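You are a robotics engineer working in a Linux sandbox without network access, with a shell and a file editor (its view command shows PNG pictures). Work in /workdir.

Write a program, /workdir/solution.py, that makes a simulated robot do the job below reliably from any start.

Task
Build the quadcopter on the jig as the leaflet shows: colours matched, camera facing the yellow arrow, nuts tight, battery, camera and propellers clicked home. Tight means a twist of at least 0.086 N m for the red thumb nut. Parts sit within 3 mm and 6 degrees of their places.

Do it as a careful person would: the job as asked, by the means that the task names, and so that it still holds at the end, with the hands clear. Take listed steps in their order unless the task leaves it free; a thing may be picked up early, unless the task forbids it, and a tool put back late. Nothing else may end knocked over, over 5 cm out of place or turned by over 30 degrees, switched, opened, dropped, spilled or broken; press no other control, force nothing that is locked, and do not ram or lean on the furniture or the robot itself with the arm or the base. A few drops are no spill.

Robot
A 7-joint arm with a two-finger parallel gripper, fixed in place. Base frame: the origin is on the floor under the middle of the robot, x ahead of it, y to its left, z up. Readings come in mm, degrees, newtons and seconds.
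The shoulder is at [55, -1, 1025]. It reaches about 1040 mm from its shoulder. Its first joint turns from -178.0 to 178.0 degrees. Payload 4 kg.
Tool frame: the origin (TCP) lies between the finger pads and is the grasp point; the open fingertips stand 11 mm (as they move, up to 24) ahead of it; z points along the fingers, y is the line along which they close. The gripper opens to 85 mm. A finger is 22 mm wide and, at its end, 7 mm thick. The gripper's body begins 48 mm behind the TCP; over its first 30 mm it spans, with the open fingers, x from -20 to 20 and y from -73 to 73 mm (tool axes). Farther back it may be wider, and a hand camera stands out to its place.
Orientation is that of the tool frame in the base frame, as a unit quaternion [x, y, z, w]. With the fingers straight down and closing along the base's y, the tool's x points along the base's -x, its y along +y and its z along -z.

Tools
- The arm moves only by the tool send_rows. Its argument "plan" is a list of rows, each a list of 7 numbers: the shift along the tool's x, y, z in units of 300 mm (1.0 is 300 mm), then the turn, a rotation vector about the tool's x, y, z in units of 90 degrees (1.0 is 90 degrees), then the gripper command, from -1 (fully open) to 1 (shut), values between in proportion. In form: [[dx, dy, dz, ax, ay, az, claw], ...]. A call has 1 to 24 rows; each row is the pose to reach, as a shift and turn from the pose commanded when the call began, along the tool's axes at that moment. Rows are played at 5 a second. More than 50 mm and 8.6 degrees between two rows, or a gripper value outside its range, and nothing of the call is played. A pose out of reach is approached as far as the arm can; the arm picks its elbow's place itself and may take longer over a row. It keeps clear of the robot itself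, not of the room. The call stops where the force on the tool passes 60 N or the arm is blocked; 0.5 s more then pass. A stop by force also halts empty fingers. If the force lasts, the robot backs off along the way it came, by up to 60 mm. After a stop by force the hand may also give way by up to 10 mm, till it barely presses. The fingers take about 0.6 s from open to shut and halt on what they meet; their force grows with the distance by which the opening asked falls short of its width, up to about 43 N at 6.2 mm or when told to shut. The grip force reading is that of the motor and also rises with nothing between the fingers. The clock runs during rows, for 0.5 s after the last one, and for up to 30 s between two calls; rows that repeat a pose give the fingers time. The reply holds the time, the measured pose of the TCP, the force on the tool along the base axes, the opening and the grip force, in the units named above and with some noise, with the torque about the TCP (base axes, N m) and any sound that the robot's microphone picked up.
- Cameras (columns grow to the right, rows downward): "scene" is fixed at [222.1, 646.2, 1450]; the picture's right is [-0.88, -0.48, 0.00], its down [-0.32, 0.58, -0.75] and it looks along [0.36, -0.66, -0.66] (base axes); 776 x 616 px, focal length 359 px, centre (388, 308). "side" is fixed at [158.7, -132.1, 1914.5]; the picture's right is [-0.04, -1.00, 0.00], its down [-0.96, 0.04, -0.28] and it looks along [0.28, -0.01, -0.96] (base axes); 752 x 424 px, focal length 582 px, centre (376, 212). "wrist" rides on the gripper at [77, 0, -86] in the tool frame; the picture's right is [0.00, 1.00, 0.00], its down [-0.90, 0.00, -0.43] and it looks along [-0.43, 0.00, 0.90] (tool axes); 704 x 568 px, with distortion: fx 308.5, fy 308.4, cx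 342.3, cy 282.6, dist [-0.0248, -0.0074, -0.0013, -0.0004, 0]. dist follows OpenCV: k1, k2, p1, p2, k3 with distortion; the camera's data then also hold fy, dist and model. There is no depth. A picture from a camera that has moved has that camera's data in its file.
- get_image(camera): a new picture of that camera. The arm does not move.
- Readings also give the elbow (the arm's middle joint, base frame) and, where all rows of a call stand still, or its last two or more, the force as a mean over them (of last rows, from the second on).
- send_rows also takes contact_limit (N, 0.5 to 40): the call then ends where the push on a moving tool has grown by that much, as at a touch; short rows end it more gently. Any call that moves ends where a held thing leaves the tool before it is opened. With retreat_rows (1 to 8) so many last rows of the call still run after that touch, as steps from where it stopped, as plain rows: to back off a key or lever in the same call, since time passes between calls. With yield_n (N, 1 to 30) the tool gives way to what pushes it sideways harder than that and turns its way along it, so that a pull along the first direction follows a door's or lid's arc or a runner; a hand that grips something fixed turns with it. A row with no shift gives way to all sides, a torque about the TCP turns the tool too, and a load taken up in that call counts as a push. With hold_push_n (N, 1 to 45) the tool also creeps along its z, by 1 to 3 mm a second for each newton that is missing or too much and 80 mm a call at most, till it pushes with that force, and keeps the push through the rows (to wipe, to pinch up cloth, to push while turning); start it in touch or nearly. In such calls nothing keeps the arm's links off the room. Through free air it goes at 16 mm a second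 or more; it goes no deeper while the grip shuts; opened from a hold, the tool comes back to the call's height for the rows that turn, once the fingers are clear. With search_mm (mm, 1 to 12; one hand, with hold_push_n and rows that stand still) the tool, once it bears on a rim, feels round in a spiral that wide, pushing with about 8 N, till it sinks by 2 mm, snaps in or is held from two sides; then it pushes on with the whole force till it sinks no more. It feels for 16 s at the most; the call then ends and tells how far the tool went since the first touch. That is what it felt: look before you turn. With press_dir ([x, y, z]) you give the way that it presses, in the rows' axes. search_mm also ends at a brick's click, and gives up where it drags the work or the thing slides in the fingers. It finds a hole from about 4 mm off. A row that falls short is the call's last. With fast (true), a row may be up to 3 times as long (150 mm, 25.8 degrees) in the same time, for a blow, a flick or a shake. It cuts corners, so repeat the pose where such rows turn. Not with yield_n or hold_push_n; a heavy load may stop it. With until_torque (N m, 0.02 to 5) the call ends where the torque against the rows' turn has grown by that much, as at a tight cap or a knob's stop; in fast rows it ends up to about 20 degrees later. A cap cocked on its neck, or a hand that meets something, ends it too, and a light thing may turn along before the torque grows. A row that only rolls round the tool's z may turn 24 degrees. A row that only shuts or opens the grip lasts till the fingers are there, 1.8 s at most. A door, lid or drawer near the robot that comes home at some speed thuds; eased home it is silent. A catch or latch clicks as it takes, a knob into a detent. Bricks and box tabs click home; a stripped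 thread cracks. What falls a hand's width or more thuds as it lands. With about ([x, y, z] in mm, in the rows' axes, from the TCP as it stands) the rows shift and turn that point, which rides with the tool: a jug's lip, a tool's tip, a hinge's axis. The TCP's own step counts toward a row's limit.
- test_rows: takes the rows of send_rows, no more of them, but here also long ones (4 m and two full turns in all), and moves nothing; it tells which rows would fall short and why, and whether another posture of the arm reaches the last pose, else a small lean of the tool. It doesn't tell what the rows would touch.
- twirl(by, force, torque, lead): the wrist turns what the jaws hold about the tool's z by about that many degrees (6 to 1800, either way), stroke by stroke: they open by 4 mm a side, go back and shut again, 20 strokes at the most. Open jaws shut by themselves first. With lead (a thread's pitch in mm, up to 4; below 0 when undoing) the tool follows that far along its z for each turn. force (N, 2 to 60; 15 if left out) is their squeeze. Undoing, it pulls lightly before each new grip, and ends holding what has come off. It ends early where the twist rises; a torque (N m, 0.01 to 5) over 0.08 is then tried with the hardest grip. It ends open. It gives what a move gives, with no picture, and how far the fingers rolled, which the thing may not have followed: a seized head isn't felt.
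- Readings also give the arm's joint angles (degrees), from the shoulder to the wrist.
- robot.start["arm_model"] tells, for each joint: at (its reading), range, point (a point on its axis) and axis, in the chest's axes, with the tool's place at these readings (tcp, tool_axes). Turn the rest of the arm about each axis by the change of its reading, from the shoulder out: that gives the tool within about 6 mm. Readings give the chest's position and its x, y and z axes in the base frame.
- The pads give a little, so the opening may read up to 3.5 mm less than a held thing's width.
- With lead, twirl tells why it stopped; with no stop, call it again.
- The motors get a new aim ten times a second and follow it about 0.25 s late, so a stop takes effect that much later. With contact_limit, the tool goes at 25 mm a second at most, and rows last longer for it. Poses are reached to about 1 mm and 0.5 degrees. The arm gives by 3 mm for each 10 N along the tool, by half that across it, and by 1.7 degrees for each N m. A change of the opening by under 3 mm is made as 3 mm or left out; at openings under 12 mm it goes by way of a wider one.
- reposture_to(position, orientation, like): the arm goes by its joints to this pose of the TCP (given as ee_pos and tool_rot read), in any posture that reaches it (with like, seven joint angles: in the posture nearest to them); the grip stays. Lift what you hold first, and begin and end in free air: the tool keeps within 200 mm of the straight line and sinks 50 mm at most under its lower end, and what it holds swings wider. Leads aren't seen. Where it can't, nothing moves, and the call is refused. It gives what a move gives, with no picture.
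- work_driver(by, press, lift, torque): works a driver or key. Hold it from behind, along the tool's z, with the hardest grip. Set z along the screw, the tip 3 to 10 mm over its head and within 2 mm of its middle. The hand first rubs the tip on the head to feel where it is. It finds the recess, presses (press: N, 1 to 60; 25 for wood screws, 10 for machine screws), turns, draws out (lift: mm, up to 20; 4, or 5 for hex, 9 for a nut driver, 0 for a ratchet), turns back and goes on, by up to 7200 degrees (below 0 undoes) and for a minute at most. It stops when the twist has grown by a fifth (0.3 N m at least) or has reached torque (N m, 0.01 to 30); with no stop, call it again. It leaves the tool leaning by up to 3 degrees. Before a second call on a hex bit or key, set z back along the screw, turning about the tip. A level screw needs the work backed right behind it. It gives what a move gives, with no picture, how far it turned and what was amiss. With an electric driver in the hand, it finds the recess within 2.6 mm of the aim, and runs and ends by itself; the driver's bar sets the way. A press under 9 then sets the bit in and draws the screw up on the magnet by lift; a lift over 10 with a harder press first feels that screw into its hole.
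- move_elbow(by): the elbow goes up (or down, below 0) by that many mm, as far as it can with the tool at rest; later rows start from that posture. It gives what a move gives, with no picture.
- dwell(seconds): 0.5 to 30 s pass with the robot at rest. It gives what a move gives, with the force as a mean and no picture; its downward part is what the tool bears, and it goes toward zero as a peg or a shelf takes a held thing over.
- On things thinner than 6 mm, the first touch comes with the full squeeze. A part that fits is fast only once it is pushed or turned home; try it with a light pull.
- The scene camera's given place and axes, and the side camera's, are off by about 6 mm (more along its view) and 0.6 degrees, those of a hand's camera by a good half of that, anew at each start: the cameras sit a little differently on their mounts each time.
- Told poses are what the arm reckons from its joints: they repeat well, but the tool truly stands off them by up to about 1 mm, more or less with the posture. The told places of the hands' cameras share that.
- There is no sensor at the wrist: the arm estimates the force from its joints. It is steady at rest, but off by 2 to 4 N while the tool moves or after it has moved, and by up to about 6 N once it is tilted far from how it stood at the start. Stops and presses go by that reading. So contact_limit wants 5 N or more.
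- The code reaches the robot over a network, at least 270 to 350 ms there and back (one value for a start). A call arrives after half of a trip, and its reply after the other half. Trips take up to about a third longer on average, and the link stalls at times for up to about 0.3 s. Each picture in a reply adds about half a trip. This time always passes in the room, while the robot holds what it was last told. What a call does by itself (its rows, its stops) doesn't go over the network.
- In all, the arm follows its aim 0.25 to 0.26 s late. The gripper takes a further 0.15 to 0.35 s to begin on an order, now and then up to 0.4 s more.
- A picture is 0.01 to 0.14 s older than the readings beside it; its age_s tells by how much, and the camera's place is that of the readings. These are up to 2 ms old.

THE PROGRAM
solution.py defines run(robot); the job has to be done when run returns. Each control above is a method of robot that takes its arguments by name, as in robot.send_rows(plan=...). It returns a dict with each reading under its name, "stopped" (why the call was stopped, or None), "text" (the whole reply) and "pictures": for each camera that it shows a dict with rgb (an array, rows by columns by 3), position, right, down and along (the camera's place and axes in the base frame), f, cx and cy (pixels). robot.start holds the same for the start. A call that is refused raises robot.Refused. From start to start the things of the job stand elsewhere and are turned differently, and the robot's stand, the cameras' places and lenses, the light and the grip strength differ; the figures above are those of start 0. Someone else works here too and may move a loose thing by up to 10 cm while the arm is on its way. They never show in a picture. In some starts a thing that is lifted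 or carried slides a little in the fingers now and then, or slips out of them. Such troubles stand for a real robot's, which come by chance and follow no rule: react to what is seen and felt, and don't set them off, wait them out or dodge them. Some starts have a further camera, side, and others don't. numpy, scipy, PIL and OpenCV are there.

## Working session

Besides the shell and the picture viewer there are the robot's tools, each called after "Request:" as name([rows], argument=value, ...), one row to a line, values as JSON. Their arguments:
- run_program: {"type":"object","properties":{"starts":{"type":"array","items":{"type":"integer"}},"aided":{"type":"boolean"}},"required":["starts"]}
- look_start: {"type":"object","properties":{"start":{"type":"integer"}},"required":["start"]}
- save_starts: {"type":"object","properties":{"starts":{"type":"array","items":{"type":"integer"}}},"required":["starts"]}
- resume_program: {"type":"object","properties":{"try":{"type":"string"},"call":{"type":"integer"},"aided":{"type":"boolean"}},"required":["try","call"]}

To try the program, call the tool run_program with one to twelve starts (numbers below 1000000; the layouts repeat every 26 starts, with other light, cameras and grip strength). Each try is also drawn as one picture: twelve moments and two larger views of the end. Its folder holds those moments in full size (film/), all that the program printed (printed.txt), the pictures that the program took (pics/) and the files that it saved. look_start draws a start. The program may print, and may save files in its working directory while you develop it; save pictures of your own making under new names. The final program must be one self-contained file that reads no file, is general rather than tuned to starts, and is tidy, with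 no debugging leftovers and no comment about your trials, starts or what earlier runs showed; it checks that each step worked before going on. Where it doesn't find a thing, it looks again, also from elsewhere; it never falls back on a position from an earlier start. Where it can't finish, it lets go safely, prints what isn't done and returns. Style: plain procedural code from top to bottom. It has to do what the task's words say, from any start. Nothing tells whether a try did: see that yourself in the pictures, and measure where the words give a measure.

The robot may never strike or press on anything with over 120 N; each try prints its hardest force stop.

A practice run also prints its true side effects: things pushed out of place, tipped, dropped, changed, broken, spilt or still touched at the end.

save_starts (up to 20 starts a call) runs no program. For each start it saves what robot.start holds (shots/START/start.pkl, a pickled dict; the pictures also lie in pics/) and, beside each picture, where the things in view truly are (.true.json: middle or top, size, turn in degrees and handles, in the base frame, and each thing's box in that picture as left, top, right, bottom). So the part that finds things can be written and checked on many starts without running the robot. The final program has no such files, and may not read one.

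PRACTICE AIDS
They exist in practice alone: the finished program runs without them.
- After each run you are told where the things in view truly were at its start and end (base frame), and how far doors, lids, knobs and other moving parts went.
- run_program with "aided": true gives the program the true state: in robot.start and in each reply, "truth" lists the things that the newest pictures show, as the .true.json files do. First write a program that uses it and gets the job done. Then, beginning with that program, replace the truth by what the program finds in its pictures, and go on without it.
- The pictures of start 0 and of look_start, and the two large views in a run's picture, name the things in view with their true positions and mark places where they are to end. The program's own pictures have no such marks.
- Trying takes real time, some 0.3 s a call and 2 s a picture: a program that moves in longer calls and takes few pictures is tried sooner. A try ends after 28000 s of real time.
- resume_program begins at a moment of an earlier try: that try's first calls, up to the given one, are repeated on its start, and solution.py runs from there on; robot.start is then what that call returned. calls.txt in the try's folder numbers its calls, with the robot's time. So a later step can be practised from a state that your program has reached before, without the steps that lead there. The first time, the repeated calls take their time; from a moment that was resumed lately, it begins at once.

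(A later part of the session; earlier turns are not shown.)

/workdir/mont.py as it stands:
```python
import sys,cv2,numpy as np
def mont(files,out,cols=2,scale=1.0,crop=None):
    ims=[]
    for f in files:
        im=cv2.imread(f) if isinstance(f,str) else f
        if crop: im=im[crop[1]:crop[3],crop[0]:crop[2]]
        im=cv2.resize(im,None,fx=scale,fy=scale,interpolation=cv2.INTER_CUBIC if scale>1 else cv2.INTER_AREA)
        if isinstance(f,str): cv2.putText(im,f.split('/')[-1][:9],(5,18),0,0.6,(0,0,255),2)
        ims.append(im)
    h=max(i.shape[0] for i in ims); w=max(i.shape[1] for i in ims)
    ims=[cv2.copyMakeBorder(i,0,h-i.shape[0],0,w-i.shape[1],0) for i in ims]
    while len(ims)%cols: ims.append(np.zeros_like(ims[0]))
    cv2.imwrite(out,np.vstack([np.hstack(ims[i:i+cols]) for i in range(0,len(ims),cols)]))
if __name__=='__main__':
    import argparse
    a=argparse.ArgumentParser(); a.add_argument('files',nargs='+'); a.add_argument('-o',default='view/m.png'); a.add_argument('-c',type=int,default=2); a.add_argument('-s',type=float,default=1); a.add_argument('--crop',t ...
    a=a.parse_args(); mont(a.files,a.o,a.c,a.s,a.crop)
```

```bash
cd /workdir && ls -la . src dev && cat src/a_geometry.py
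```

```text
.:
total 52
drwxr-xr-x  9 agent agent 4096 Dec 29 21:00 .
drwxr-xr-x 22 root  root  4096 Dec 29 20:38 ..
drwxr-xr-x  3 agent agent 4096 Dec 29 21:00 dev
-rw-r--r--  1 agent agent 1071 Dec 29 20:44 mont.py
drwxr-xr-x  2 agent agent 4096 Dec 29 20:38 pics
drwxr-xr-x 18 agent agent 4096 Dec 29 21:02 runs
drwxr-xr-x 28 agent agent 4096 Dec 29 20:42 shots
-rw-r--r--  1 agent agent 1850 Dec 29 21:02 solution.py
drwxr-xr-x  2 agent agent 4096 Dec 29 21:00 src
drwxr-xr-x  3 agent agent 4096 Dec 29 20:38 start0
-rw-r--r--  1 agent agent  515 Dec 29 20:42 truths.py
drwxr-xr-x  2 agent agent 4096 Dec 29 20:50 view

dev:
total 112
drwxr-xr-x 3 agent agent 4096 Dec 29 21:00 .
drwxr-xr-x 9 agent agent 4096 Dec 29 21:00 ..
drwxr-xr-x 2 agent agent 4096 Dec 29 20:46 __pycache__
-rw-r--r-- 1 agent agent  256 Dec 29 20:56 deck005.npy
-rw-r--r-- 1 agent agent 3479 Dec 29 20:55 devfit.py
-rw-r--r-- 1 agent agent 3187 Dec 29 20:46 explore.py
-rw-r--r-- 1 agent agent  225 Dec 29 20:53 io_.py
-rw-r--r-- 1 agent agent  256 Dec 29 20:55 jig005.npy
-rw-r--r-- 1 agent agent  256 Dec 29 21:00 jig_1.npy
-rw-r--r-- 1 agent agent  256 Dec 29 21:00 jig_10.npy
-rw-r--r-- 1 agent agent  256 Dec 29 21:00 jig_14.npy
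-rw-r--r-- 1 agent agent  256 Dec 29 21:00 jig_15.npy
-rw-r--r-- 1 agent agent  256 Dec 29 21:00 jig_20.npy
-rw-r--r-- 1 agent agent  256 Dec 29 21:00 jig_22.npy
-rw-r--r-- 1 agent agent  256 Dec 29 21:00 jig_24.npy
-rw-r--r-- 1 agent agent  256 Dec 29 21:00 jig_3.npy
-rw-r--r-- 1 agent agent  256 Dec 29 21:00 jig_5.npy
-rw-r--r-- 1 agent agent  256 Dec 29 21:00 jig_7.npy
-rw-r--r-- 1 agent agent  256 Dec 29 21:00 jig_8.npy
-rw-r--r-- 1 agent agent  256 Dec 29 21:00 jig_9.npy
-rw-r--r-- 1 agent agent 1133 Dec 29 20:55 m_common.py
-rw-r--r-- 1 agent agent 1750 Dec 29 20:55 m_jig.py
-rw-r--r-- 1 agent agent 3944 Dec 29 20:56 m_parts.py
-rw-r--r-- 1 agent agent 1020 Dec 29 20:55 m_plate.py
-rw-r--r-- 1 agent agent  256 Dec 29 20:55 mount005.npy
-rw-r--r-- 1 agent agent 1527 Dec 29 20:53 ortho.py
-rw-r--r-- 1 agent agent  256 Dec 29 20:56 plate005.npy
-rw-r--r-- 1 agent agent 2300 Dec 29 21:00 t_env.py

src:
total 32
drwxr-xr-x 2 agent agent 4096 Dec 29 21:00 .
drwxr-xr-x 9 agent agent 4096 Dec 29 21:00 ..
-rw-r--r-- 1 agent agent 5208 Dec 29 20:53 a_geometry.py
-rw-r--r-- 1 agent agent 3619 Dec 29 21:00 b_shapes.py
-rw-r--r-- 1 agent agent 9011 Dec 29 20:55 c_fitting.py
import cv2
import numpy as np
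from scipy.spatial import ConvexHull
from scipy.spatial.transform import Rotation

UP = np.array([0.0, 0.0, 1.0])


# ---------------------------------------------------------------- poses (4 x 4, mm, degrees)

def pose(at=(0, 0, 0), rot=None):
    T = np.eye(4)
    T[:3, 3] = at
    if rot is not None:
        T[:3, :3] = rot
    return T


def shift(x=0.0, y=0.0, z=0.0):
    return pose((x, y, z))


def turn(x=0.0, y=0.0, z=0.0):
    """The pose that turns by this rotation vector."""
    return pose(rot=cv2.Rodrigues(np.radians([float(x), float(y), float(z)]))[0])


def inverse(T):
    return pose(-T[:3, :3].T @ T[:3, 3], T[:3, :3].T)


def apply(T, points):
    return np.asarray(points, float) @ T[:3, :3].T + T[:3, 3]


def unit(v):
    return v / np.maximum(np.linalg.norm(v, axis=-1, keepdims=True), 1e-12)


def rotvec(T):
    return Rotation.from_matrix(T[:3, :3]).as_rotvec(degrees=True)


def angle_between(a, b):
    return float(np.degrees(np.arccos(np.clip(unit(a) @ unit(b), -1, 1))))


def heading(v):
    return float(np.degrees(np.arctan2(v[1], v[0])))


def apart(A, B):
    """Distance and angle between two poses."""
    return float(np.linalg.norm(A[:3, 3] - B[:3, 3])), float(np.linalg.norm(rotvec(inverse(A) @ B)))


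def nudged(T, step):
    """T shifted by step[:3] and turned about its own origin by step[3:], both in the outer axes."""
    return pose(T[:3, 3] + step[:3], turn(*step[3:])[:3, :3] @ T[:3, :3])


def offset(T, origin):
    """The step that nudges origin into T."""
    return np.r_[T[:3, 3] - origin[:3, 3], rotvec(T @ inverse(origin))]


def between(A, B, share):
    return nudged(A, offset(B, A) * share)


# ---------------------------------------------------------------- shapes: unions of convex solids

def solid(corners, paint):
    return np.asarray(corners, float), paint


def prism(outline, z0, z1, paint):
    return solid([(x, y, z) for x, y in outline for z in (z0, z1)], paint)


def block(x0, x1, y0, y1, z0, z1, paint):
    return prism([(x0, y0), (x1, y0), (x1, y1), (x0, y1)], z0, z1, paint)


def lathe(profile, paint, x=0.0, y=0.0, sides=16):
    """A round solid from (radius, height) pairs."""
    a = np.arange(sides) * 2 * np.pi / sides
    return solid([(x + r * np.cos(t), y + r * np.sin(t), z) for r, z in profile for t in a], paint)


def rod(radius, z0, z1, paint, x=0.0, y=0.0, sides=16):
    return lathe([(radius, z0), (radius, z1)], paint, x, y, sides)


def rounded(half_x, half_y, radius):
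    a = np.radians([0, 30, 60, 90])
    return [(sx * (half_x - radius + radius * np.cos(t)), sy * (half_y - radius + radius * np.sin(t)))
            for sx in (-1, 1) for sy in (-1, 1) for t in a]


def moved(T, solids):
    return [(apply(T, corners), paint) for corners, paint in solids]


def make_shape(solids, spacing=2.0):
    """Face planes of every solid, and points along every edge with the two faces that meet there."""
    all_planes, edges = [], []
    for index, (corners, _) in enumerate(solids):
        hull = ConvexHull(corners)
        planes = hull.equations[np.unique(hull.equations.round(5) + 0.0, axis=0, return_index=True)[1]]
        all_planes.append(planes)
        for i, triangle in enumerate(hull.simplices):
            for k, j in enumerate(hull.neighbors[i]):
                n1, n2 = hull.equations[i, :3], hull.equations[j, :3]
                if j > i and n1 @ n2 < 0.9999:
                    a, b = corners[np.delete(triangle, k)]
                    length = np.linalg.norm(b - a)
                    count = max(1, round(length / spacing))
                    for share in (np.arange(count) + 0.5) / count:
                        edges.append(np.r_[a + (b - a) * share, (b - a) / length, n1, n2, index])
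    edges = np.array(edges)
    corners = np.vstack([c for c, _ in solids])
    return {"solids": solids, "paint": np.array([p for _, p in solids]), "corners": corners,
            "planes": np.vstack(all_planes), "first": np.cumsum([0] + [len(p) for p in all_planes[:-1]]),
            "point": edges[:, 0:3], "tangent": edges[:, 3:6], "n1": edges[:, 6:9], "n2": edges[:, 9:12],
            "radius": float(np.linalg.norm(corners, axis=1).max())}


def cast(shape, origin, rays):
    """First hit of each ray: distance in ray lengths (inf for none), solid and face normal."""
    planes, first = shape["planes"], shape["first"]
    height = planes[:, :3] @ origin + planes[:, 3]
    slope = rays @ planes[:, :3].T
    slope[np.abs(slope) < 1e-12] = 1e-12
    t = -height / slope
    entering = np.where(slope < 0, t, -np.inf)
    enter = np.maximum.reduceat(entering, first, axis=1)
    leave = np.minimum.reduceat(np.where(slope > 0, t, np.inf), first, axis=1)
    enter = np.where((enter < leave) & (enter > 0), enter, np.inf)
    which = enter.argmin(axis=1)
    reach = enter[np.arange(len(rays)), which]
    return reach, which, planes[(entering == reach[:, None]).argmax(axis=1), :3]


def clearance(shape, points):
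    """How far each point lies outside the shape, at least (below zero: inside)."""
    height = points @ shape["planes"][:, :3].T + shape["planes"][:, 3]
    return np.maximum.reduceat(height, shape["first"], axis=1).min(axis=1)
```

```bash
cd /workdir && cat src/b_shapes.py && cat src/c_fitting.py
```

```text
# ---------------------------------------------------------------- the kit's shapes (nose along +y)

def mirrored(points):
    return [(x, side * y) for x, y in points for side in (1, -1)]


def pillow(half_x, y0, y1, z0, z1, bevel, paint):
    return solid([(x + sx * bevel * (i != 0), y + sy * bevel * (i != 1), z + sz * bevel * (i != 2))
                  for x, sx in ((-half_x, 1), (half_x, -1)) for y, sy in ((y0, 1), (y1, -1))
                  for z, sz in ((z0, 1), (z1, -1)) for i in range(3)], paint)


def guide(half_length, inner, z0, bend, top, paint):
    """A wall at y = inner with a lead-in at its top."""
    section = ((0, z0), (2.9, z0), (2.9, top), (1.6, top), (0, bend))
    return solid([(x, inner + y, z) for x in (-half_length, half_length) for y, z in section], paint)


def star_solids():
    lobes = [moved(turn(z=a), [prism(rounded(53, 10, 4), 0, 3, "black")])[0] for a in (45, 135)]
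    return [prism(rounded(18, 70, 4), 0, 3, "black")] + lobes


def plate_solids():
    solids = star_solids()
    for a in CORNERS:
        solids += moved(turn(z=a), [lathe([(2.5, 3), (2.5, 16.7), (1.2, 20)], "steel", STUD_RADIUS, sides=8),
                                    lathe([(2, 3), (2, 5), (1, 7.6)], "steel", 22, sides=8)])
    return solids


def deck_solids():
    solids = star_solids()
    for a in (0, 180):
        solids += moved(shift(y=-12) @ turn(z=a), [guide(11, 34.5, 3, 9.5, 12, "yellow")])
        solids += moved(turn(z=a + 90), [guide(11, 15.5, 3, 9.5, 12, "yellow")])
    for a in (0, 90, 180, 270):
        solids += moved(shift(y=55) @ turn(z=a), [guide(13.5, 10.6, 3, 8.4, 10.8, "yellow")])
    return solids


def arm_solids(colour):
    return [prism(mirrored([(-62.5, 5), (-59.5, 8), (-21, 8), (4, 6)]), 0, 5, "black"),
            prism(mirrored([(4, 6), (24, 7.3)]), 0, 5, "black"),
            prism(mirrored([(24, 7.3), (35, 14), (53, 14), (61, 6)]), 0, 5, "black"),
            block(-2, 6.7, -6.5, 6.5, 0.01, 6.8, "black"), rod(10, 5, 12.3, "black", MOTOR_X),
            rod(14, 12.3, 23.4, colour, MOTOR_X, sides=24),
            lathe([(2.5, 23.4), (2.5, 35), (1.8, 36)], "steel", MOTOR_X, sides=8)]


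def nut_solids():
    return [rod(5.5, -7, -3.5, "red"), rod(8.75, -3.5, 7, "red", sides=20)]


def battery_solids():
    body = solid([(x, y, z) for x, z in rounded(14.7, 13, 2) for y in (-30.4, 30.4)], "blue")
    return [body, pillow(14.7, 30.4, 34, -13.1, 13.1, 1.2, "black"), pillow(14.7, -34, -30.4, -13.1, 13.1, 1.2, "black")]


def camera_solids():
    return [pillow(10, -10, 10, -14.4, 14.4, 1.2, "white")] + moved(shift(z=5.1) @ turn(x=-90), [rod(6.6, 10, 18.3, "black")])


def propeller_solids(colour):
    blade = prism(mirrored([(5, 5.3), (18, 8.1), (33, 9.2), (48, 7.4), (63.5, 3.9)]), -0.5, 0.5, colour)
    pitch = 13 if colour == "green" else -13
    return [rod(7.05, -4, 4, colour)] + [moved(turn(z=a) @ turn(x=pitch), [blade])[0] for a in (0, 180)]


def jig_solids(colours):
    solids = [block(-119, 119, -119, 119, -9, 0, "wood"), block(-12.5, 12.5, -66, 66, 0, 10, "grey"),
              prism([(-19.2, 81.2), (19.2, 81.2), (0, 110)], 0, 0.1, "yellow")]
    solids += [rod(2, 10, 17, "steel", 0, y, 8) for y in (-57, 57)]
    for a, colour in zip(CORNERS, colours):
        solids += moved(turn(z=a), [rod(7, 0, 10, "grey", STUD_RADIUS), block(110.5, 129.5, -18.8, 18.8, 0, 13.3, colour)])
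        for side in (0, 180):
            solids += moved(turn(z=a) @ shift(120) @ turn(z=side), [guide(9.5, 15.7, 13.3, 16.5, 20.1, colour)])
    return solids


CORNERS = (45, 135, 225, 315)
STUD_RADIUS = 42.43
MOTOR_X = 44.0
TABLE = 740.0
# ---------------------------------------------------------------- pictures

def make_view(picture):
    """A picture with its colours scaled so that the table top is (1, 1, 1)."""
    rgb = picture["rgb"].astype(np.float32)
    sample = rgb[::4, ::4].reshape(-1, 3)
    top, low = sample.max(axis=1), sample.min(axis=1)
    pale = (top - low < 0.2 * top) & (top > 0.6 * np.percentile(top, 95))
    white = np.median(sample[pale], axis=0) if pale.any() else np.full(3, 200.0)
    level = max(white.mean(), 0.9 * np.percentile(top, 90))
    u, _, v = np.linalg.svd(np.array([picture["right"], picture["down"], picture["along"]]).T)
    return {"rgb": rgb / np.float32(white * level / white.mean()), "told": pose(picture["position"], u @ v),
            "focal": np.array([picture["f"], picture.get("fy", picture["f"])]),
            "centre": np.array([picture["cx"], picture["cy"]]), "dist": picture.get("dist", np.zeros(5)),
            "hidden": np.zeros(rgb.shape[:2], np.uint8)}


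def project(view, points):
    """Pixels of points given in the camera's frame."""
    depth = np.maximum(points[..., 2], 1e-3)
    x, y = points[..., 0] / depth, points[..., 1] / depth
    k1, k2, p1, p2, k3 = view["dist"]
    r = np.minimum(x * x + y * y, 3.0)
    scale = 1 + r * (k1 + r * (k2 + r * k3))
    xy, xx, yy = np.clip(x * y, -3, 3), np.minimum(x * x, 3), np.minimum(y * y, 3)
    bent = np.stack([x * scale + 2 * p1 * xy + p2 * (r + 2 * xx), y * scale + p1 * (r + 2 * yy) + 2 * p2 * xy], -1)
    return np.clip(bent * view["focal"] + view["centre"], -9000, 9000)


def sample(image, pixels):
    flat = pixels.reshape(-1, 2).astype(np.float32)
    count = len(flat)
    grid = np.resize(flat, (count // 256 + 1, 256, 2))
    values = cv2.remap(image, grid, None, cv2.INTER_LINEAR, borderMode=cv2.BORDER_REPLICATE)
    return values.reshape(-1, *image.shape[2:])[:count].reshape(pixels.shape[:-1] + image.shape[2:])


def in_sight(view, pixels):
    rows, columns = view["hidden"].shape
    inside = (pixels[..., 0] > 4) & (pixels[..., 0] < columns - 5) & (pixels[..., 1] > 4) & (pixels[..., 1] < rows - 5)
    return inside & (sample(view["hidden"], pixels) == 0)


HUES = {"red": (-20, 8, 0.35), "orange": (8, 25, 0.5), "wood": (25, 42, 0.22), "yellow": (42, 62, 0.45),
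        "green": (85, 165, 0.28), "blue": (200, 245, 0.28)}


def likeness(rgb, paint):
    """From 0 to 1: how well these colours suit a paint."""
    hsv = cv2.cvtColor(np.float32(rgb).reshape(-1, 1, 3), cv2.COLOR_RGB2HSV).reshape(rgb.shape)
    hue, value = hsv[..., 0], hsv[..., 2]
    vivid = hsv[..., 1] * value / (value + 0.06)

    def above(x, limit, soft):
        return np.clip(0.5 + (x - limit) / soft, 0, 1)

    if paint in HUES:
        low, high, least = HUES[paint]
        off = np.abs((hue - (low + high) / 2 + 180) % 360 - 180)
        return above(-off, (low - high) / 2, 4) * above(vivid, 0.9 * least, 0.12)
    if paint == "black":
        return above(-vivid, -0.25, 0.15) * above(-value, -0.55, 0.25)
    if paint == "grey":
        return above(-vivid, -0.25, 0.15)
    if paint == "white":
        return above(-vivid, -0.18, 0.1) * above(value, 0.5, 0.25)
    return np.ones_like(value)


# ---------------------------------------------------------------- fitting shapes to edges

def outline(view, shape, T, blockers=()):
    """The shape's edge points that show at pose T (camera frame), with the paint on either side."""
    eye = inverse(T)[:3, 3]
    ray = shape["point"] - eye
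    front1, front2 = (shape["n1"] * ray).sum(1) < 0, (shape["n2"] * ray).sum(1) < 0
    crease = front1 & front2 & ((shape["n1"] * shape["n2"]).sum(1) < 0.5)
    index = np.flatnonzero((front1 != front2) | crease)
    index = index[in_sight(view, project(view, apply(T, shape["point"][index])))]
    if len(index):
        index = index[cast(shape, eye, ray[index])[0] > 1 - 0.15 / np.linalg.norm(ray[index], axis=1)]
    for other, U in blockers:
        if len(index):
            local = inverse(U) @ T
            index = index[cast(other, apply(local, eye), ray[index] @ local[:3, :3].T)[0] > 0.997]
    if not len(index):
        return None
    ray, tangent = ray[index], shape["tangent"][index]
    across = unit(np.cross(ray, tangent))
    across *= np.sign(((shape["n1"] + shape["n2"])[index] * across).sum(1, keepdims=True) + 1e-9)
    step = across * np.linalg.norm(ray, axis=1, keepdims=True) * 1.2 / view["focal"][0]
    sides = []
    for rays in (ray - step, ray + step):
        reach, which, normal = cast(shape, eye, rays)
        sides.append((np.where(np.isfinite(reach), shape["paint"][which], ""), normal))
    (inner, n_in), (outer, n_out) = sides
    same = inner == outer
    keep = (inner != "") & (inner != "steel") & (outer != "steel") & (~same | ((n_in * n_out).sum(1) < 0.5))
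    if not keep.any():
        return None
    return {"point": shape["point"][index[keep]], "tangent": tangent[keep], "across": across[keep],
            "inner": inner[keep], "outer": outer[keep], "border": ~same[keep]}


def find_edges(view, edges, T, span):
    """For each edge point the likeliest edge in the picture within span pixels across it."""
    pixel = project(view, apply(T, edges["point"]))
    along = unit(project(view, apply(T, edges["point"] + 0.1 * edges["tangent"])) - pixel)
    normal = along[:, ::-1] * (1, -1)
    outward = project(view, apply(T, edges["point"] + 0.1 * edges["across"])) - pixel
    normal *= np.sign((normal * outward).sum(1, keepdims=True))
    steps = np.arange(-2 * span - 5, 2 * span + 6) / 2
    line = pixel[:, None] + steps[None, :, None] * normal[:, None]
    colours = sum(sample(view["rgb"], line + k * along[:, None]) for k in (-1, 0, 1)) / 3
    slope = np.linalg.norm(colours[:, 5:-3] - colours[:, 3:-5], axis=2)
    inside, outside = colours[:, :-8], colours[:, 8:]
    suits = np.ones_like(slope)
    for paint in set(edges["inner"]):
        rows = edges["inner"] == paint
        suits[rows] = likeness(inside[rows], paint)
        if paint == "black":
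            rows = rows & edges["border"]
            suits[rows] *= outside[rows].max(axis=2) > 1.1 * inside[rows].max(axis=2)
        elif paint != "white":
            rows = rows & edges["border"]
            suits[rows] *= 1 - 0.7 * likeness(outside[rows], paint)
    for paint in set(edges["outer"]) - {""}:
        rows = edges["outer"] == paint
        suits[rows] *= 0.2 + 0.8 * likeness(outside[rows], paint)
    left, middle, right = slope[:, :-2], slope[:, 1:-1], slope[:, 2:]
    wide = np.linalg.norm(outside - inside, axis=2)[:, 1:-1]
    sharp = np.clip((middle / (wide + 1e-6) - 0.25) / 0.1, 0, 1)
    strength = np.where((middle >= left) & (middle > right), suits[:, 1:-1] * sharp * middle / (middle + 0.05), 0)
    strength *= (middle > 0.02) & in_sight(view, line[:, 5:-5])
    steps = steps[5:-5]
    best = (strength * np.exp(-0.5 * (steps / span) ** 2)).argmax(axis=1)
    rows = np.arange(len(best))
    a, b, c = left[rows, best], middle[rows, best], right[rows, best]
    where = steps[best] + 0.25 * np.clip((c - a) / np.maximum(2 * b - a - c, 1e-9), -1, 1)
    weight = strength[rows, best] * np.where(edges["border"], 1.0, 0.4)
    return pixel + where[:, None] * normal, normal, np.where(strength[rows, best] > 0.15, weight, 0.0)


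def fit_edges(shape, views, place, spread, spans, blockers=None):
    """Least squares over the pictures. place(x, k) is the shape's pose in camera k; x has the prior spread.

    Returns x, the share of the outline that lies on edges, and the covariance of x."""
    spread = np.asarray(spread, float)
    x, support, covariance = np.zeros(len(spread)), 0.0, np.diag(spread ** 2)
    for span in spans:
        found = []
        for k, view in enumerate(views):
            T = place(x, k)
            edges = outline(view, shape, T, blockers[k] if blockers else ())
            if edges:
                found.append((k, edges, *find_edges(view, edges, T, span)))
        if not found:
            return x, 0.0, covariance

        def misses(y):
            return np.concatenate([((project(views[k], apply(place(y, k), edges["point"])) - target) * normal).sum(1)
                                   for k, edges, target, normal, _ in found])

        weight = np.concatenate([f[4] for f in found])
        border = np.concatenate([f[1]["border"] for f in found])
        miss = misses(x)
        jacobian = np.stack([(misses(x + 0.01 * e) - miss) / 0.01 for e in np.eye(len(x))], axis=1)
        step = np.zeros(len(x))
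        for scale in np.array([0.6, 0.4, 0.25, 0.2, 0.2]) * span:
            robust = weight / (1 + ((miss + jacobian @ step) / max(scale, 0.6)) ** 2) ** 2
            covariance = np.linalg.inv(jacobian.T @ (jacobian * robust[:, None]) + np.diag(spread ** -2))
            step = -covariance @ (jacobian.T @ (robust * miss) + x / spread ** 2)
        x = x + step
        support = float(((np.abs(miss + jacobian @ step) < 1.0) & (weight > 0))[border].sum() / max(border.sum(), 20))
    return x, support, covariance
```

```bash
cd /workdir && cat dev/explore.py dev/devfit.py dev/t_env.py dev/m_jig.py truths.py dev/io_.py; cat solution.py
```

```text
import numpy as np
from scipy.spatial.transform import Rotation as Rot
from scipy.optimize import least_squares
CAMP=np.array([77.,0,-86]); CAMZ=np.array([-0.43,0,0.90]); CAMZ/=np.linalg.norm(CAMZ)
def down(psi,lean=0):
    # tool x toward azimuth psi; lean>0 tips the fingers toward +x (camera looks more vertical)
    return (Rot.from_euler('z',psi,degrees=True)*Rot.from_quat([1,0,0,0])*Rot.from_euler('y',lean,degrees=True))
class Arm:
    def __init__(s,robot):
        s.r=robot; st=robot.start; s.m=st['arm_model']; s.chest=np.array(st['chest position'])
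        s.p=np.array(st['ee_pos']); s.R=Rot.from_quat(st['tool_rot']); s.g=-1; s.last=st
    def fk(s,q):
        m=s.m; p=np.array(m['tcp']); R=Rot.from_matrix(np.array(m['tool_axes']).T)
        for i in range(6,-1,-1):
            Ri=Rot.from_rotvec(np.array(m['axis'][i])*np.radians(q[i]-m['at'][i])); c=np.array(m['point'][i])
            p=Ri.apply(p-c)+c; R=Ri*R
        return p+s.chest,R
    def ik(s,p,R):
        lo,hi=np.array(s.m['range']).T; lo=lo+4; hi=hi-4
        best=None
        phi=np.degrees(np.arctan2(p[1],p[0]-55))
        for j7 in (-120,0,120):
            q0=np.array([phi,40,0,70,0,70,j7])
            def f(q):
                pp,RR=s.fk(q)
                return np.r_[pp-p,(RR*R.inv()).as_rotvec(degrees=True)*3,0.003*q[2],0.002*q[4]]
            r=least_squares(f,q0,bounds=(lo,hi),max_nfev=60)
            if best is None or r.cost<best.cost: best=r
        return best.x,np.linalg.norm(best.fun[:6])
    def go(s,p,R):
        q,e=s.ik(p,R)
        if e>1: print('unreachable',p,e); return None
        try: r=s.r.reposture_to(position=list(p),orientation=list(R.as_quat()),like=list(q))
        except s.r.Refused as ex:
            print('refused',ex); return None
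        s.p,s.R=np.array(p),R; s.last=r
        print('go',np.round(p),r['clock'],r['ee_pos'],np.round(q),r['joint angles'],r['stopped'])
        return r
    def move(s,p,R=None,step=45,**kw):
        R=R or s.R
        p=np.array(p,float)
        d=np.linalg.norm(p-s.p); rv=(s.R.inv()*R).as_rotvec()
        n=max(1,int(np.ceil(max(d/step,np.degrees(np.linalg.norm(rv))/8))))
        p0,R0=s.p,s.R
        for a in range(0,n,24):
            rows=[]
            for i in range(a+1,min(n,a+24)+1):
                pi=p0+(p-p0)*i/n; Ri=R0*Rot.from_rotvec(rv*i/n)
                rows.append(list(s.R.inv().apply(pi-s.p)/300)+list((s.R.inv()*Ri).as_rotvec(degrees=True)/90)+[s.g])
            r=s.r.send_rows(plan=rows,**kw)
            s.p,s.R=pi,Ri
        s.last=r
        return r
    def look(s,t,dist,psi,lean,up=0,safe=900,minz=800):
        R=down(psi,lean)
        ray=Rot.from_euler('y',up,degrees=True).apply(CAMZ)
        p=np.array(t)-R.apply(ray*dist+CAMP)
        while p[2]<minz: 
            dist+=5; p=np.array(t)-R.apply(ray*dist+CAMP)
        if s.ik(p,R)[1]>1: print('no',t,psi,lean); return
        if s.p[2]<safe: s.move([s.p[0],s.p[1],safe])
        if s.go([p[0],p[1],max(p[2],safe)],R) is None: return
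        if p[2]<safe: s.move(p)
        d=s.r.dwell(seconds=0.5)
        r=s.r.get_image(camera='wrist')
        print('  pic',t,dist,psi,lean,d['ee_pos'],np.round(p,1),list(r))
        return r
import sys; sys.path[:0]=['/workdir/dev','/workdir']
import glob
_G=globals()
for _f in sorted(glob.glob('/workdir/src/[a-c]_*.py')): exec(compile(open(_f).read(),_f,'exec'),_G)
from io_ import load_pic
from mont import mont
MOUNT0=pose((77,0,-86),np.array([[0,1,0],[-0.9028,0,-0.4301],[-0.4301,0,0.9028]]).T)
def V(run,n,cam='wrist'):
    v=make_view(load_pic(glob.glob(f'/workdir/runs/{run}*/pics/{n:03d}_{cam}.png')[0]))
    if cam=='wrist':
        for poly in ([(0,425),(130,400),(172,355),(200,325),(232,325),(240,372),(205,470),(215,490),(470,490),(485,468),(440,372),(448,323),(484,323),(515,355),(560,400),(704,420),(704,568),(0,568)],):
            cv2.fillPoly(v['hidden'],[np.array(poly)],1)
    return v
def draw(view,items,s=3,margin=25,gamma=0.7,box=None):
    pts=[]
    for shape,T in items:
        e=outline(view,shape,T)
        if e: pts.append((project(view,apply(T,e['point'])),e['border']))
    allp=np.vstack([p for p,_ in pts]) if pts else np.array([[0,0],[704,568]])
    H,W=view['rgb'].shape[:2]
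    x0,y0=np.maximum(allp.min(0)-margin,0).astype(int); x1,y1=np.minimum(allp.max(0)+margin,(W,H)).astype(int)
    if box: x0,y0,x1,y1=box
    if s>20: s=s/max(x1-x0,y1-y0)
    im=(np.clip(view['rgb'][y0:y1,x0:x1,::-1]*0.8,0,1)**gamma*255).astype(np.uint8)
    im=cv2.resize(im,None,fx=s,fy=s,interpolation=cv2.INTER_CUBIC)
    for p,b in pts:
        for q,bb in zip(p,b):
            cv2.circle(im,tuple((((q-(x0,y0))+0.5)*s*16-8).astype(int)),16,(255,0,255) if bb else (255,255,0),-1,cv2.LINE_AA,4)
    return im
def fit_params(build,par,free,views,place,spread,spans=(4,3,2,2,2),psig=2.0,verbose=True):
    """fit pose vector x and named shape parameters"""
    par=dict(par); x=np.zeros(len(spread)); spread=np.array(spread,float); p0=np.array([par[n] for n in free],float)
    for span in spans:
        sol=build(**par); shape=make_shape(sol,1.5); C=shape['corners']
        dC=[(np.vstack([c for c,_ in build(**{**par,n:par[n]+0.01})])-C)/0.01 for n in free]
        Js=[];ms=[];ws=[]
        for k,v in enumerate(views):
            T=place(x,k); e=outline(v,shape,T)
            if not e: continue
            tg,nm,w=find_edges(v,e,T,span); P=e['point']
            d=C[None]-P[:,None]; al=(d*e['tangent'][:,None]).sum(2); on=np.linalg.norm(d-al[...,None]*e['tangent'][:,None],axis=2)<1e-4
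            ia=np.where(on&(al>0),al,1e9).argmin(1); ib=np.where(on&(al<0),-al,1e9).argmin(1); r=np.arange(len(P))
            wa=(-al[r,ib]/(al[r,ia]-al[r,ib]))[:,None]
            f=lambda y,PP: ((project(v,apply(place(y,k),PP))-tg)*nm).sum(1)
            m=f(x,P)
            J=[(f(x+0.01*ee,P)-m)/0.01 for ee in np.eye(len(x))]+[(f(x,P+0.01*(D[ia]*wa+D[ib]*(1-wa)))-m)/0.01 for D in dC]
            Js.append(np.array(J).T); ms.append(m); ws.append(w)
        J=np.vstack(Js); m=np.concatenate(ms); w=np.concatenate(ws)
        sp=np.r_[spread,np.full(len(free),psig)]; cur=np.r_[x,np.array([par[n] for n in free])-p0]; st=np.zeros(len(sp))
        for sc in np.array([0.6,0.4,0.25,0.2,0.2])*span:
            rb=w/(1+((m+J@st)/max(sc,0.6))**2)**2
            cov=np.linalg.inv(J.T@(J*rb[:,None])+np.diag(sp**-2.)); st=-cov@(J.T@(rb*m)+cur/sp**2)
        x=x+st[:len(x)]
        for n,d in zip(free,st[len(x):]): par[n]+=d
    res=m+J@st; ok=(abs(res)<1)&(w>0)
    if verbose:
        print('support %.2f rms %.2f'%(ok.mean(),res[ok].std()),' '.join('%s=%.2f(%.2f)'%(n,par[n],s) for n,s in zip(free,np.sqrt(np.diag(cov))[len(x):])))
    return x,par
from devfit import *
import ortho as O
from truths import truth
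JIG=make_shape(jig_solids(('green','orange')*2),3)
def views(s,run='006'):
    return [V(f'{run}_start{s}/../{run}_start{s}',int(f[-13:-10])) for f in sorted(glob.glob(f'/workdir/runs/{run}_start{s}/pics/*_wrist.png'))[1:]]
def V2(f):
    v=make_view(load_pic(f)); cv2.fillPoly(v['hidden'],[np.array([(0,405),(130,380),(165,345),(195,315),(240,315),(250,372),(215,455),(470,455),(430,372),(436,315),(490,315),(520,345),(570,380),(704,405),(704,568),(0,568)])],1); v['pose']=v['told']; return v
def views(s,run='006'): return [V2(f) for f in sorted(glob.glob(f'/workdir/runs/{run}_start{s}/pics/*_wrist.png'))[1:]]
def mosaic(vs,P,x0,x1,y0,y1,z,s):
    X,Y=np.meshgrid(np.arange(x0,x1,1/s),np.arange(y1,y0,-1/s)); W=apply(P,np.stack([X,Y,X*0+z],-1))
    best=np.full(X.shape,1e9); out=np.zeros(X.shape+(3,),np.float32)
    for v in vs:
        uv=project(v,apply(inverse(v['pose']),W)); d=np.where(in_sight(v,uv),np.linalg.norm(W-v['pose'][:3,3],axis=2),1e9)
        m=d<best; out[m]=sample(v['rgb'],uv)[m]; best[m]=d[m]
    return out
def rough_jig(vs):
    m=mosaic(vs,np.eye(4),100,800,-400,600,749,0.25); best=(-1,)
    L={p:likeness(m,p) for p in ('wood','yellow','green','orange')}
    for a in range(0,360,4):
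        t={p:np.zeros((90,90),np.float32) for p in L}
        for c,p in moved(turn(z=a),JIG['solids']):
            q=cv2.convexHull(np.int32(c[:,:2]*(0.25,-0.25)+45))
            for k in t: cv2.fillConvexPoly(t[k],q,float(k==p))
        sc=sum(cv2.filter2D(L[p],-1,t[p]/t[p].sum())*(3 if p=='wood' else 1) for p in L)
        i,j=np.unravel_index(sc.argmax(),sc.shape)
        if sc[i,j]>best[0]: best=(sc[i,j],shift(100+4*j,600-4*i,749)@turn(z=a))
    J=best[1]
    x,sup,_=fit_edges(JIG,vs,lambda x,k: inverse(vs[k]['pose'])@nudged(J,x),[9,9,.1,.01,.01,4],(8,5,3))
    return nudged(J,x),sup
if __name__=='__main__':
    I=[]
    for s in (1,3,5,7,8,9,10,14,15,20,22,24):
        vs=views(s); J,sup=rough_jig(vs); print(s,J[:3,3].round(),round(heading(J[:3,1])),round(sup,2))
        np.save(f'dev/jig_{s}.npy',J)
        im=(np.clip(mosaic(vs,J@turn(z=180),-620,620,-260,420,-9,0.5)[:,:,::-1]*0.8,0,1)*255).astype(np.uint8); cv2.putText(im,str(s),(5,20),0,0.7,(0,0,255),2); I.append(im)
    mont(I,'view/m.png',3)
from devfit import *
def jig(B=119,th=9,bx=12.5,by=66,bz=10,pr=7,px=30,t0=81.3,t1=110,tw=19,cr=120,cl=9.5,cw=19,ci=15,cz=13,cz2=20,cz3=17,ci2=17,pin=58,pinr=1.7,pinz=17):
    S=[block(-B,B,-B,B,-th,0,'wood'),block(-bx,bx,-by,by,0,bz,'grey'),prism([(-tw,t0),(tw,t0),(0,t1)],0,0.1,'yellow')]
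    for a,c in ((45,'green'),(135,'orange'),(225,'green'),(315,'orange')):
        S.append(rod(pr,0,bz,'grey',px*np.sign(np.cos(np.radians(a))),px*np.sign(np.sin(np.radians(a)))))
        S+=moved(turn(z=a),[block(cr-cl,cr+cl,-cw,cw,0,cz,c)]+[solid([(x,s*y,z) for x in (cr-cl,cr+cl) for y,z in ((ci,cz),(cw,cz),(cw,cz2),(ci2,cz2),(ci,cz3))],c) for s in (1,-1)])
    for s in (1,-1): S.append(rod(pinr,bz,pinz,'steel',0,s*pin,8))
    return S
import inspect
def defaults(f): return {k:v.default for k,v in inspect.signature(f).parameters.items()}
if __name__=='__main__':
    ids=[5,11,17,23,31,38,44,50]
    Vs=[V('005',n) for n in ids]
    J0=shift(459,-144,749)@turn(z=90.5)
    def mount(x): return MOUNT0@pose(x[6:9],turn(*x[9:12])[:3,:3])
    def cam(x,k):
        tool=Vs[k]['told']@inverse(MOUNT0)
        return nudged(tool,x[12+6*k:18+6*k])@mount(x)
    place=lambda x,k: inverse(cam(x,k))@nudged(J0,x[:6])
    sp=[5,5,2,.05,.05,2]+[4,4,4,.5,.5,.5]+[.4,.4,.4,.05,.05,.05]*len(ids)
    p=defaults(jig)
    x,p=fit_params(jig,p,[k for k in p if k not in('pin','pinr','pinz','cr','px','th')],Vs,place,sp,spans=(12,8,5,4,3,2,2))
    np.set_printoptions(precision=2,suppress=True)
    print(x.reshape(-1,6)); print(nudged(J0,x[:6])); np.save('dev/mount005.npy',inverse(MOUNT0)@mount(x)); np.save('dev/jig005.npy',nudged(J0,x[:6]))
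    sh=make_shape(jig(**p))
    mont([draw(Vs[k],[(sh,place(x,k))],1.4,box=(0,0,704,500)) for k in (4,5,6,7)],'view/m.png')
import json,glob
def truth(s):
    T={}
    for f in sorted(glob.glob(f'shots/{s}/pics/*.true.json')):
        for t in json.load(open(f))['things']:
            T[(t['name'],tuple(t['centre']))]=t
    return list(T.values())
if __name__=='__main__':
    import collections
    for nm in ['studded','top deck','battery','camera']:
        print(nm)
        for s in range(26):
            for t in truth(s):
                if nm in t['name']: print('  ',s,t['centre'],t['size'],t['yaw'],t['tilt'],t['foot_top_z'])
import json,cv2,numpy as np,glob
def load_pic(png):
    d=json.load(open(png[:-4]+'.json'))
    p={k:(np.array(v) if isinstance(v,list) else v) for k,v in d.items()}
    p['rgb']=cv2.imread(png)[:,:,::-1].copy()
    return p
import sys; sys.path.insert(0,'/workdir/dev')
from explore import *
import explore, builtins
def run(robot):
    log=open('log.txt','w'); P=explore.print=lambda *a: builtins.print(*a,file=log,flush=True)
    a=Arm(robot)
    def S(tag,r): P(tag,r['clock'],r['ee_pos'],r['tool_rot'],'F',r['contact_force'],'gap',r['finger_gap'],r['gripper_force'],r['stopped'],{k:v for k,v in r.items() if k not in ('stopped','text','clock','ee_pos','tool_rot','contact_force','moment','finger_gap','gripper_force','joint angles','elbow',"joints allow a turn about the tool's z of",'chest position','chest axes','pictures')})
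    a.go(np.array([560,280,900.]),down(20,0))
    a.move([560,280,800])
    for g in (-1,-0.5,0,0.3,0.5,0.7,1):
        a.g=g; r=robot.send_rows(plan=[[0]*6+[g]]); S(f'g{g}',r); S(' dwell',robot.dwell(seconds=0.5)); robot.get_image(camera='wrist')
    for d in ((0.3,0,0),(0.3,0,0),(0,0.3,0),(0,-1,0),(0,0,1),(-2,0,0)):
        S(f'small {np.round(a.p+d,1)}',a.move(a.p+d))
    for g,lim,step in ((1,6,2),(0.5,6,1),(0,10,5),(-0.5,6,0.5)):
        a.g=g; a.move([560,280,770]); robot.dwell(seconds=0.5); S('at',a.move(a.p))
        r=a.move([560,280,770-min(24*step,16)],step=step,contact_limit=lim); S(f'touch g{g} {lim} {step}',r)
        S(' dwell',robot.dwell(seconds=0.5))
        r=robot.send_rows(plan=[[0]*6+[g]]*2); S(' still',r)
        p=np.array(r['ee_pos'])
        r=robot.send_rows(plan=[[0,0,-10/300,0,0,0,g]]*2); S(' up10',r); a.p=np.array(r['ee_pos'])
    P(r['text'])
    a.g=-1; a.move([560,280,900]); a.go(np.array([500,330,1000.]),down(45,0)); robot.get_image(camera='scene')
    a.go(np.array([380,400,1120.]),down(-150,-60)); robot.get_image(camera='scene')
    a.go(np.array([380,400,1120.]),down(-60,0)); robot.get_image(camera='scene')
    a.go(np.array([380,400,1120.]),down(30,0)); robot.get_image(camera='scene')
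```

View /workdir/start0/pics/000_scene.png

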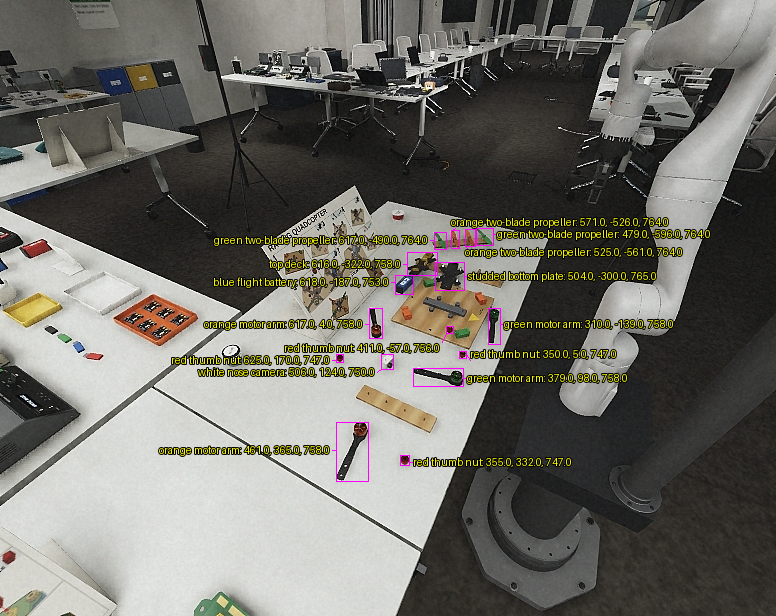

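```bash
cd /workdir && ls runs runs/007_start0/pics | head -80; python mont.py -o view/m.png -c 2 -s 1 runs/007_start0/pics/074_scene.png runs/007_start0/pics/077_scene.png runs/007_start0/pics/080_scene.png runs/007_start0/pics/083_scene.png; python mont.py -o view/m2.png -c 4 -s 0.7 runs/007_start0/pics/0{06,10,13,17,20,24,27}_wrist.png; nproc; free -g
```

```text
runs:
003_start0
004_start0
005_start0
006_start1
006_start10
006_start14
006_start15
006_start20
006_start22
006_start24
006_start3
006_start5
006_start7
006_start8
006_start9
007_start0

runs/007_start0/pics:
000_scene.json
000_scene.png
000_side.json
000_side.png
000_wrist.json
000_wrist.png
006_wrist.json
006_wrist.png
010_wrist.json
010_wrist.png
013_wrist.json
013_wrist.png
017_wrist.json
017_wrist.png
020_wrist.json
020_wrist.png
024_wrist.json
024_wrist.png
027_wrist.json
027_wrist.png
074_scene.json
074_scene.png
077_scene.json
077_scene.png
080_scene.json
080_scene.png
083_scene.json
083_scene.png
2
               total        used        free      shared  buff/cache   available
Mem:               3           0           3           0           0           3
Swap:              0           0           0
```

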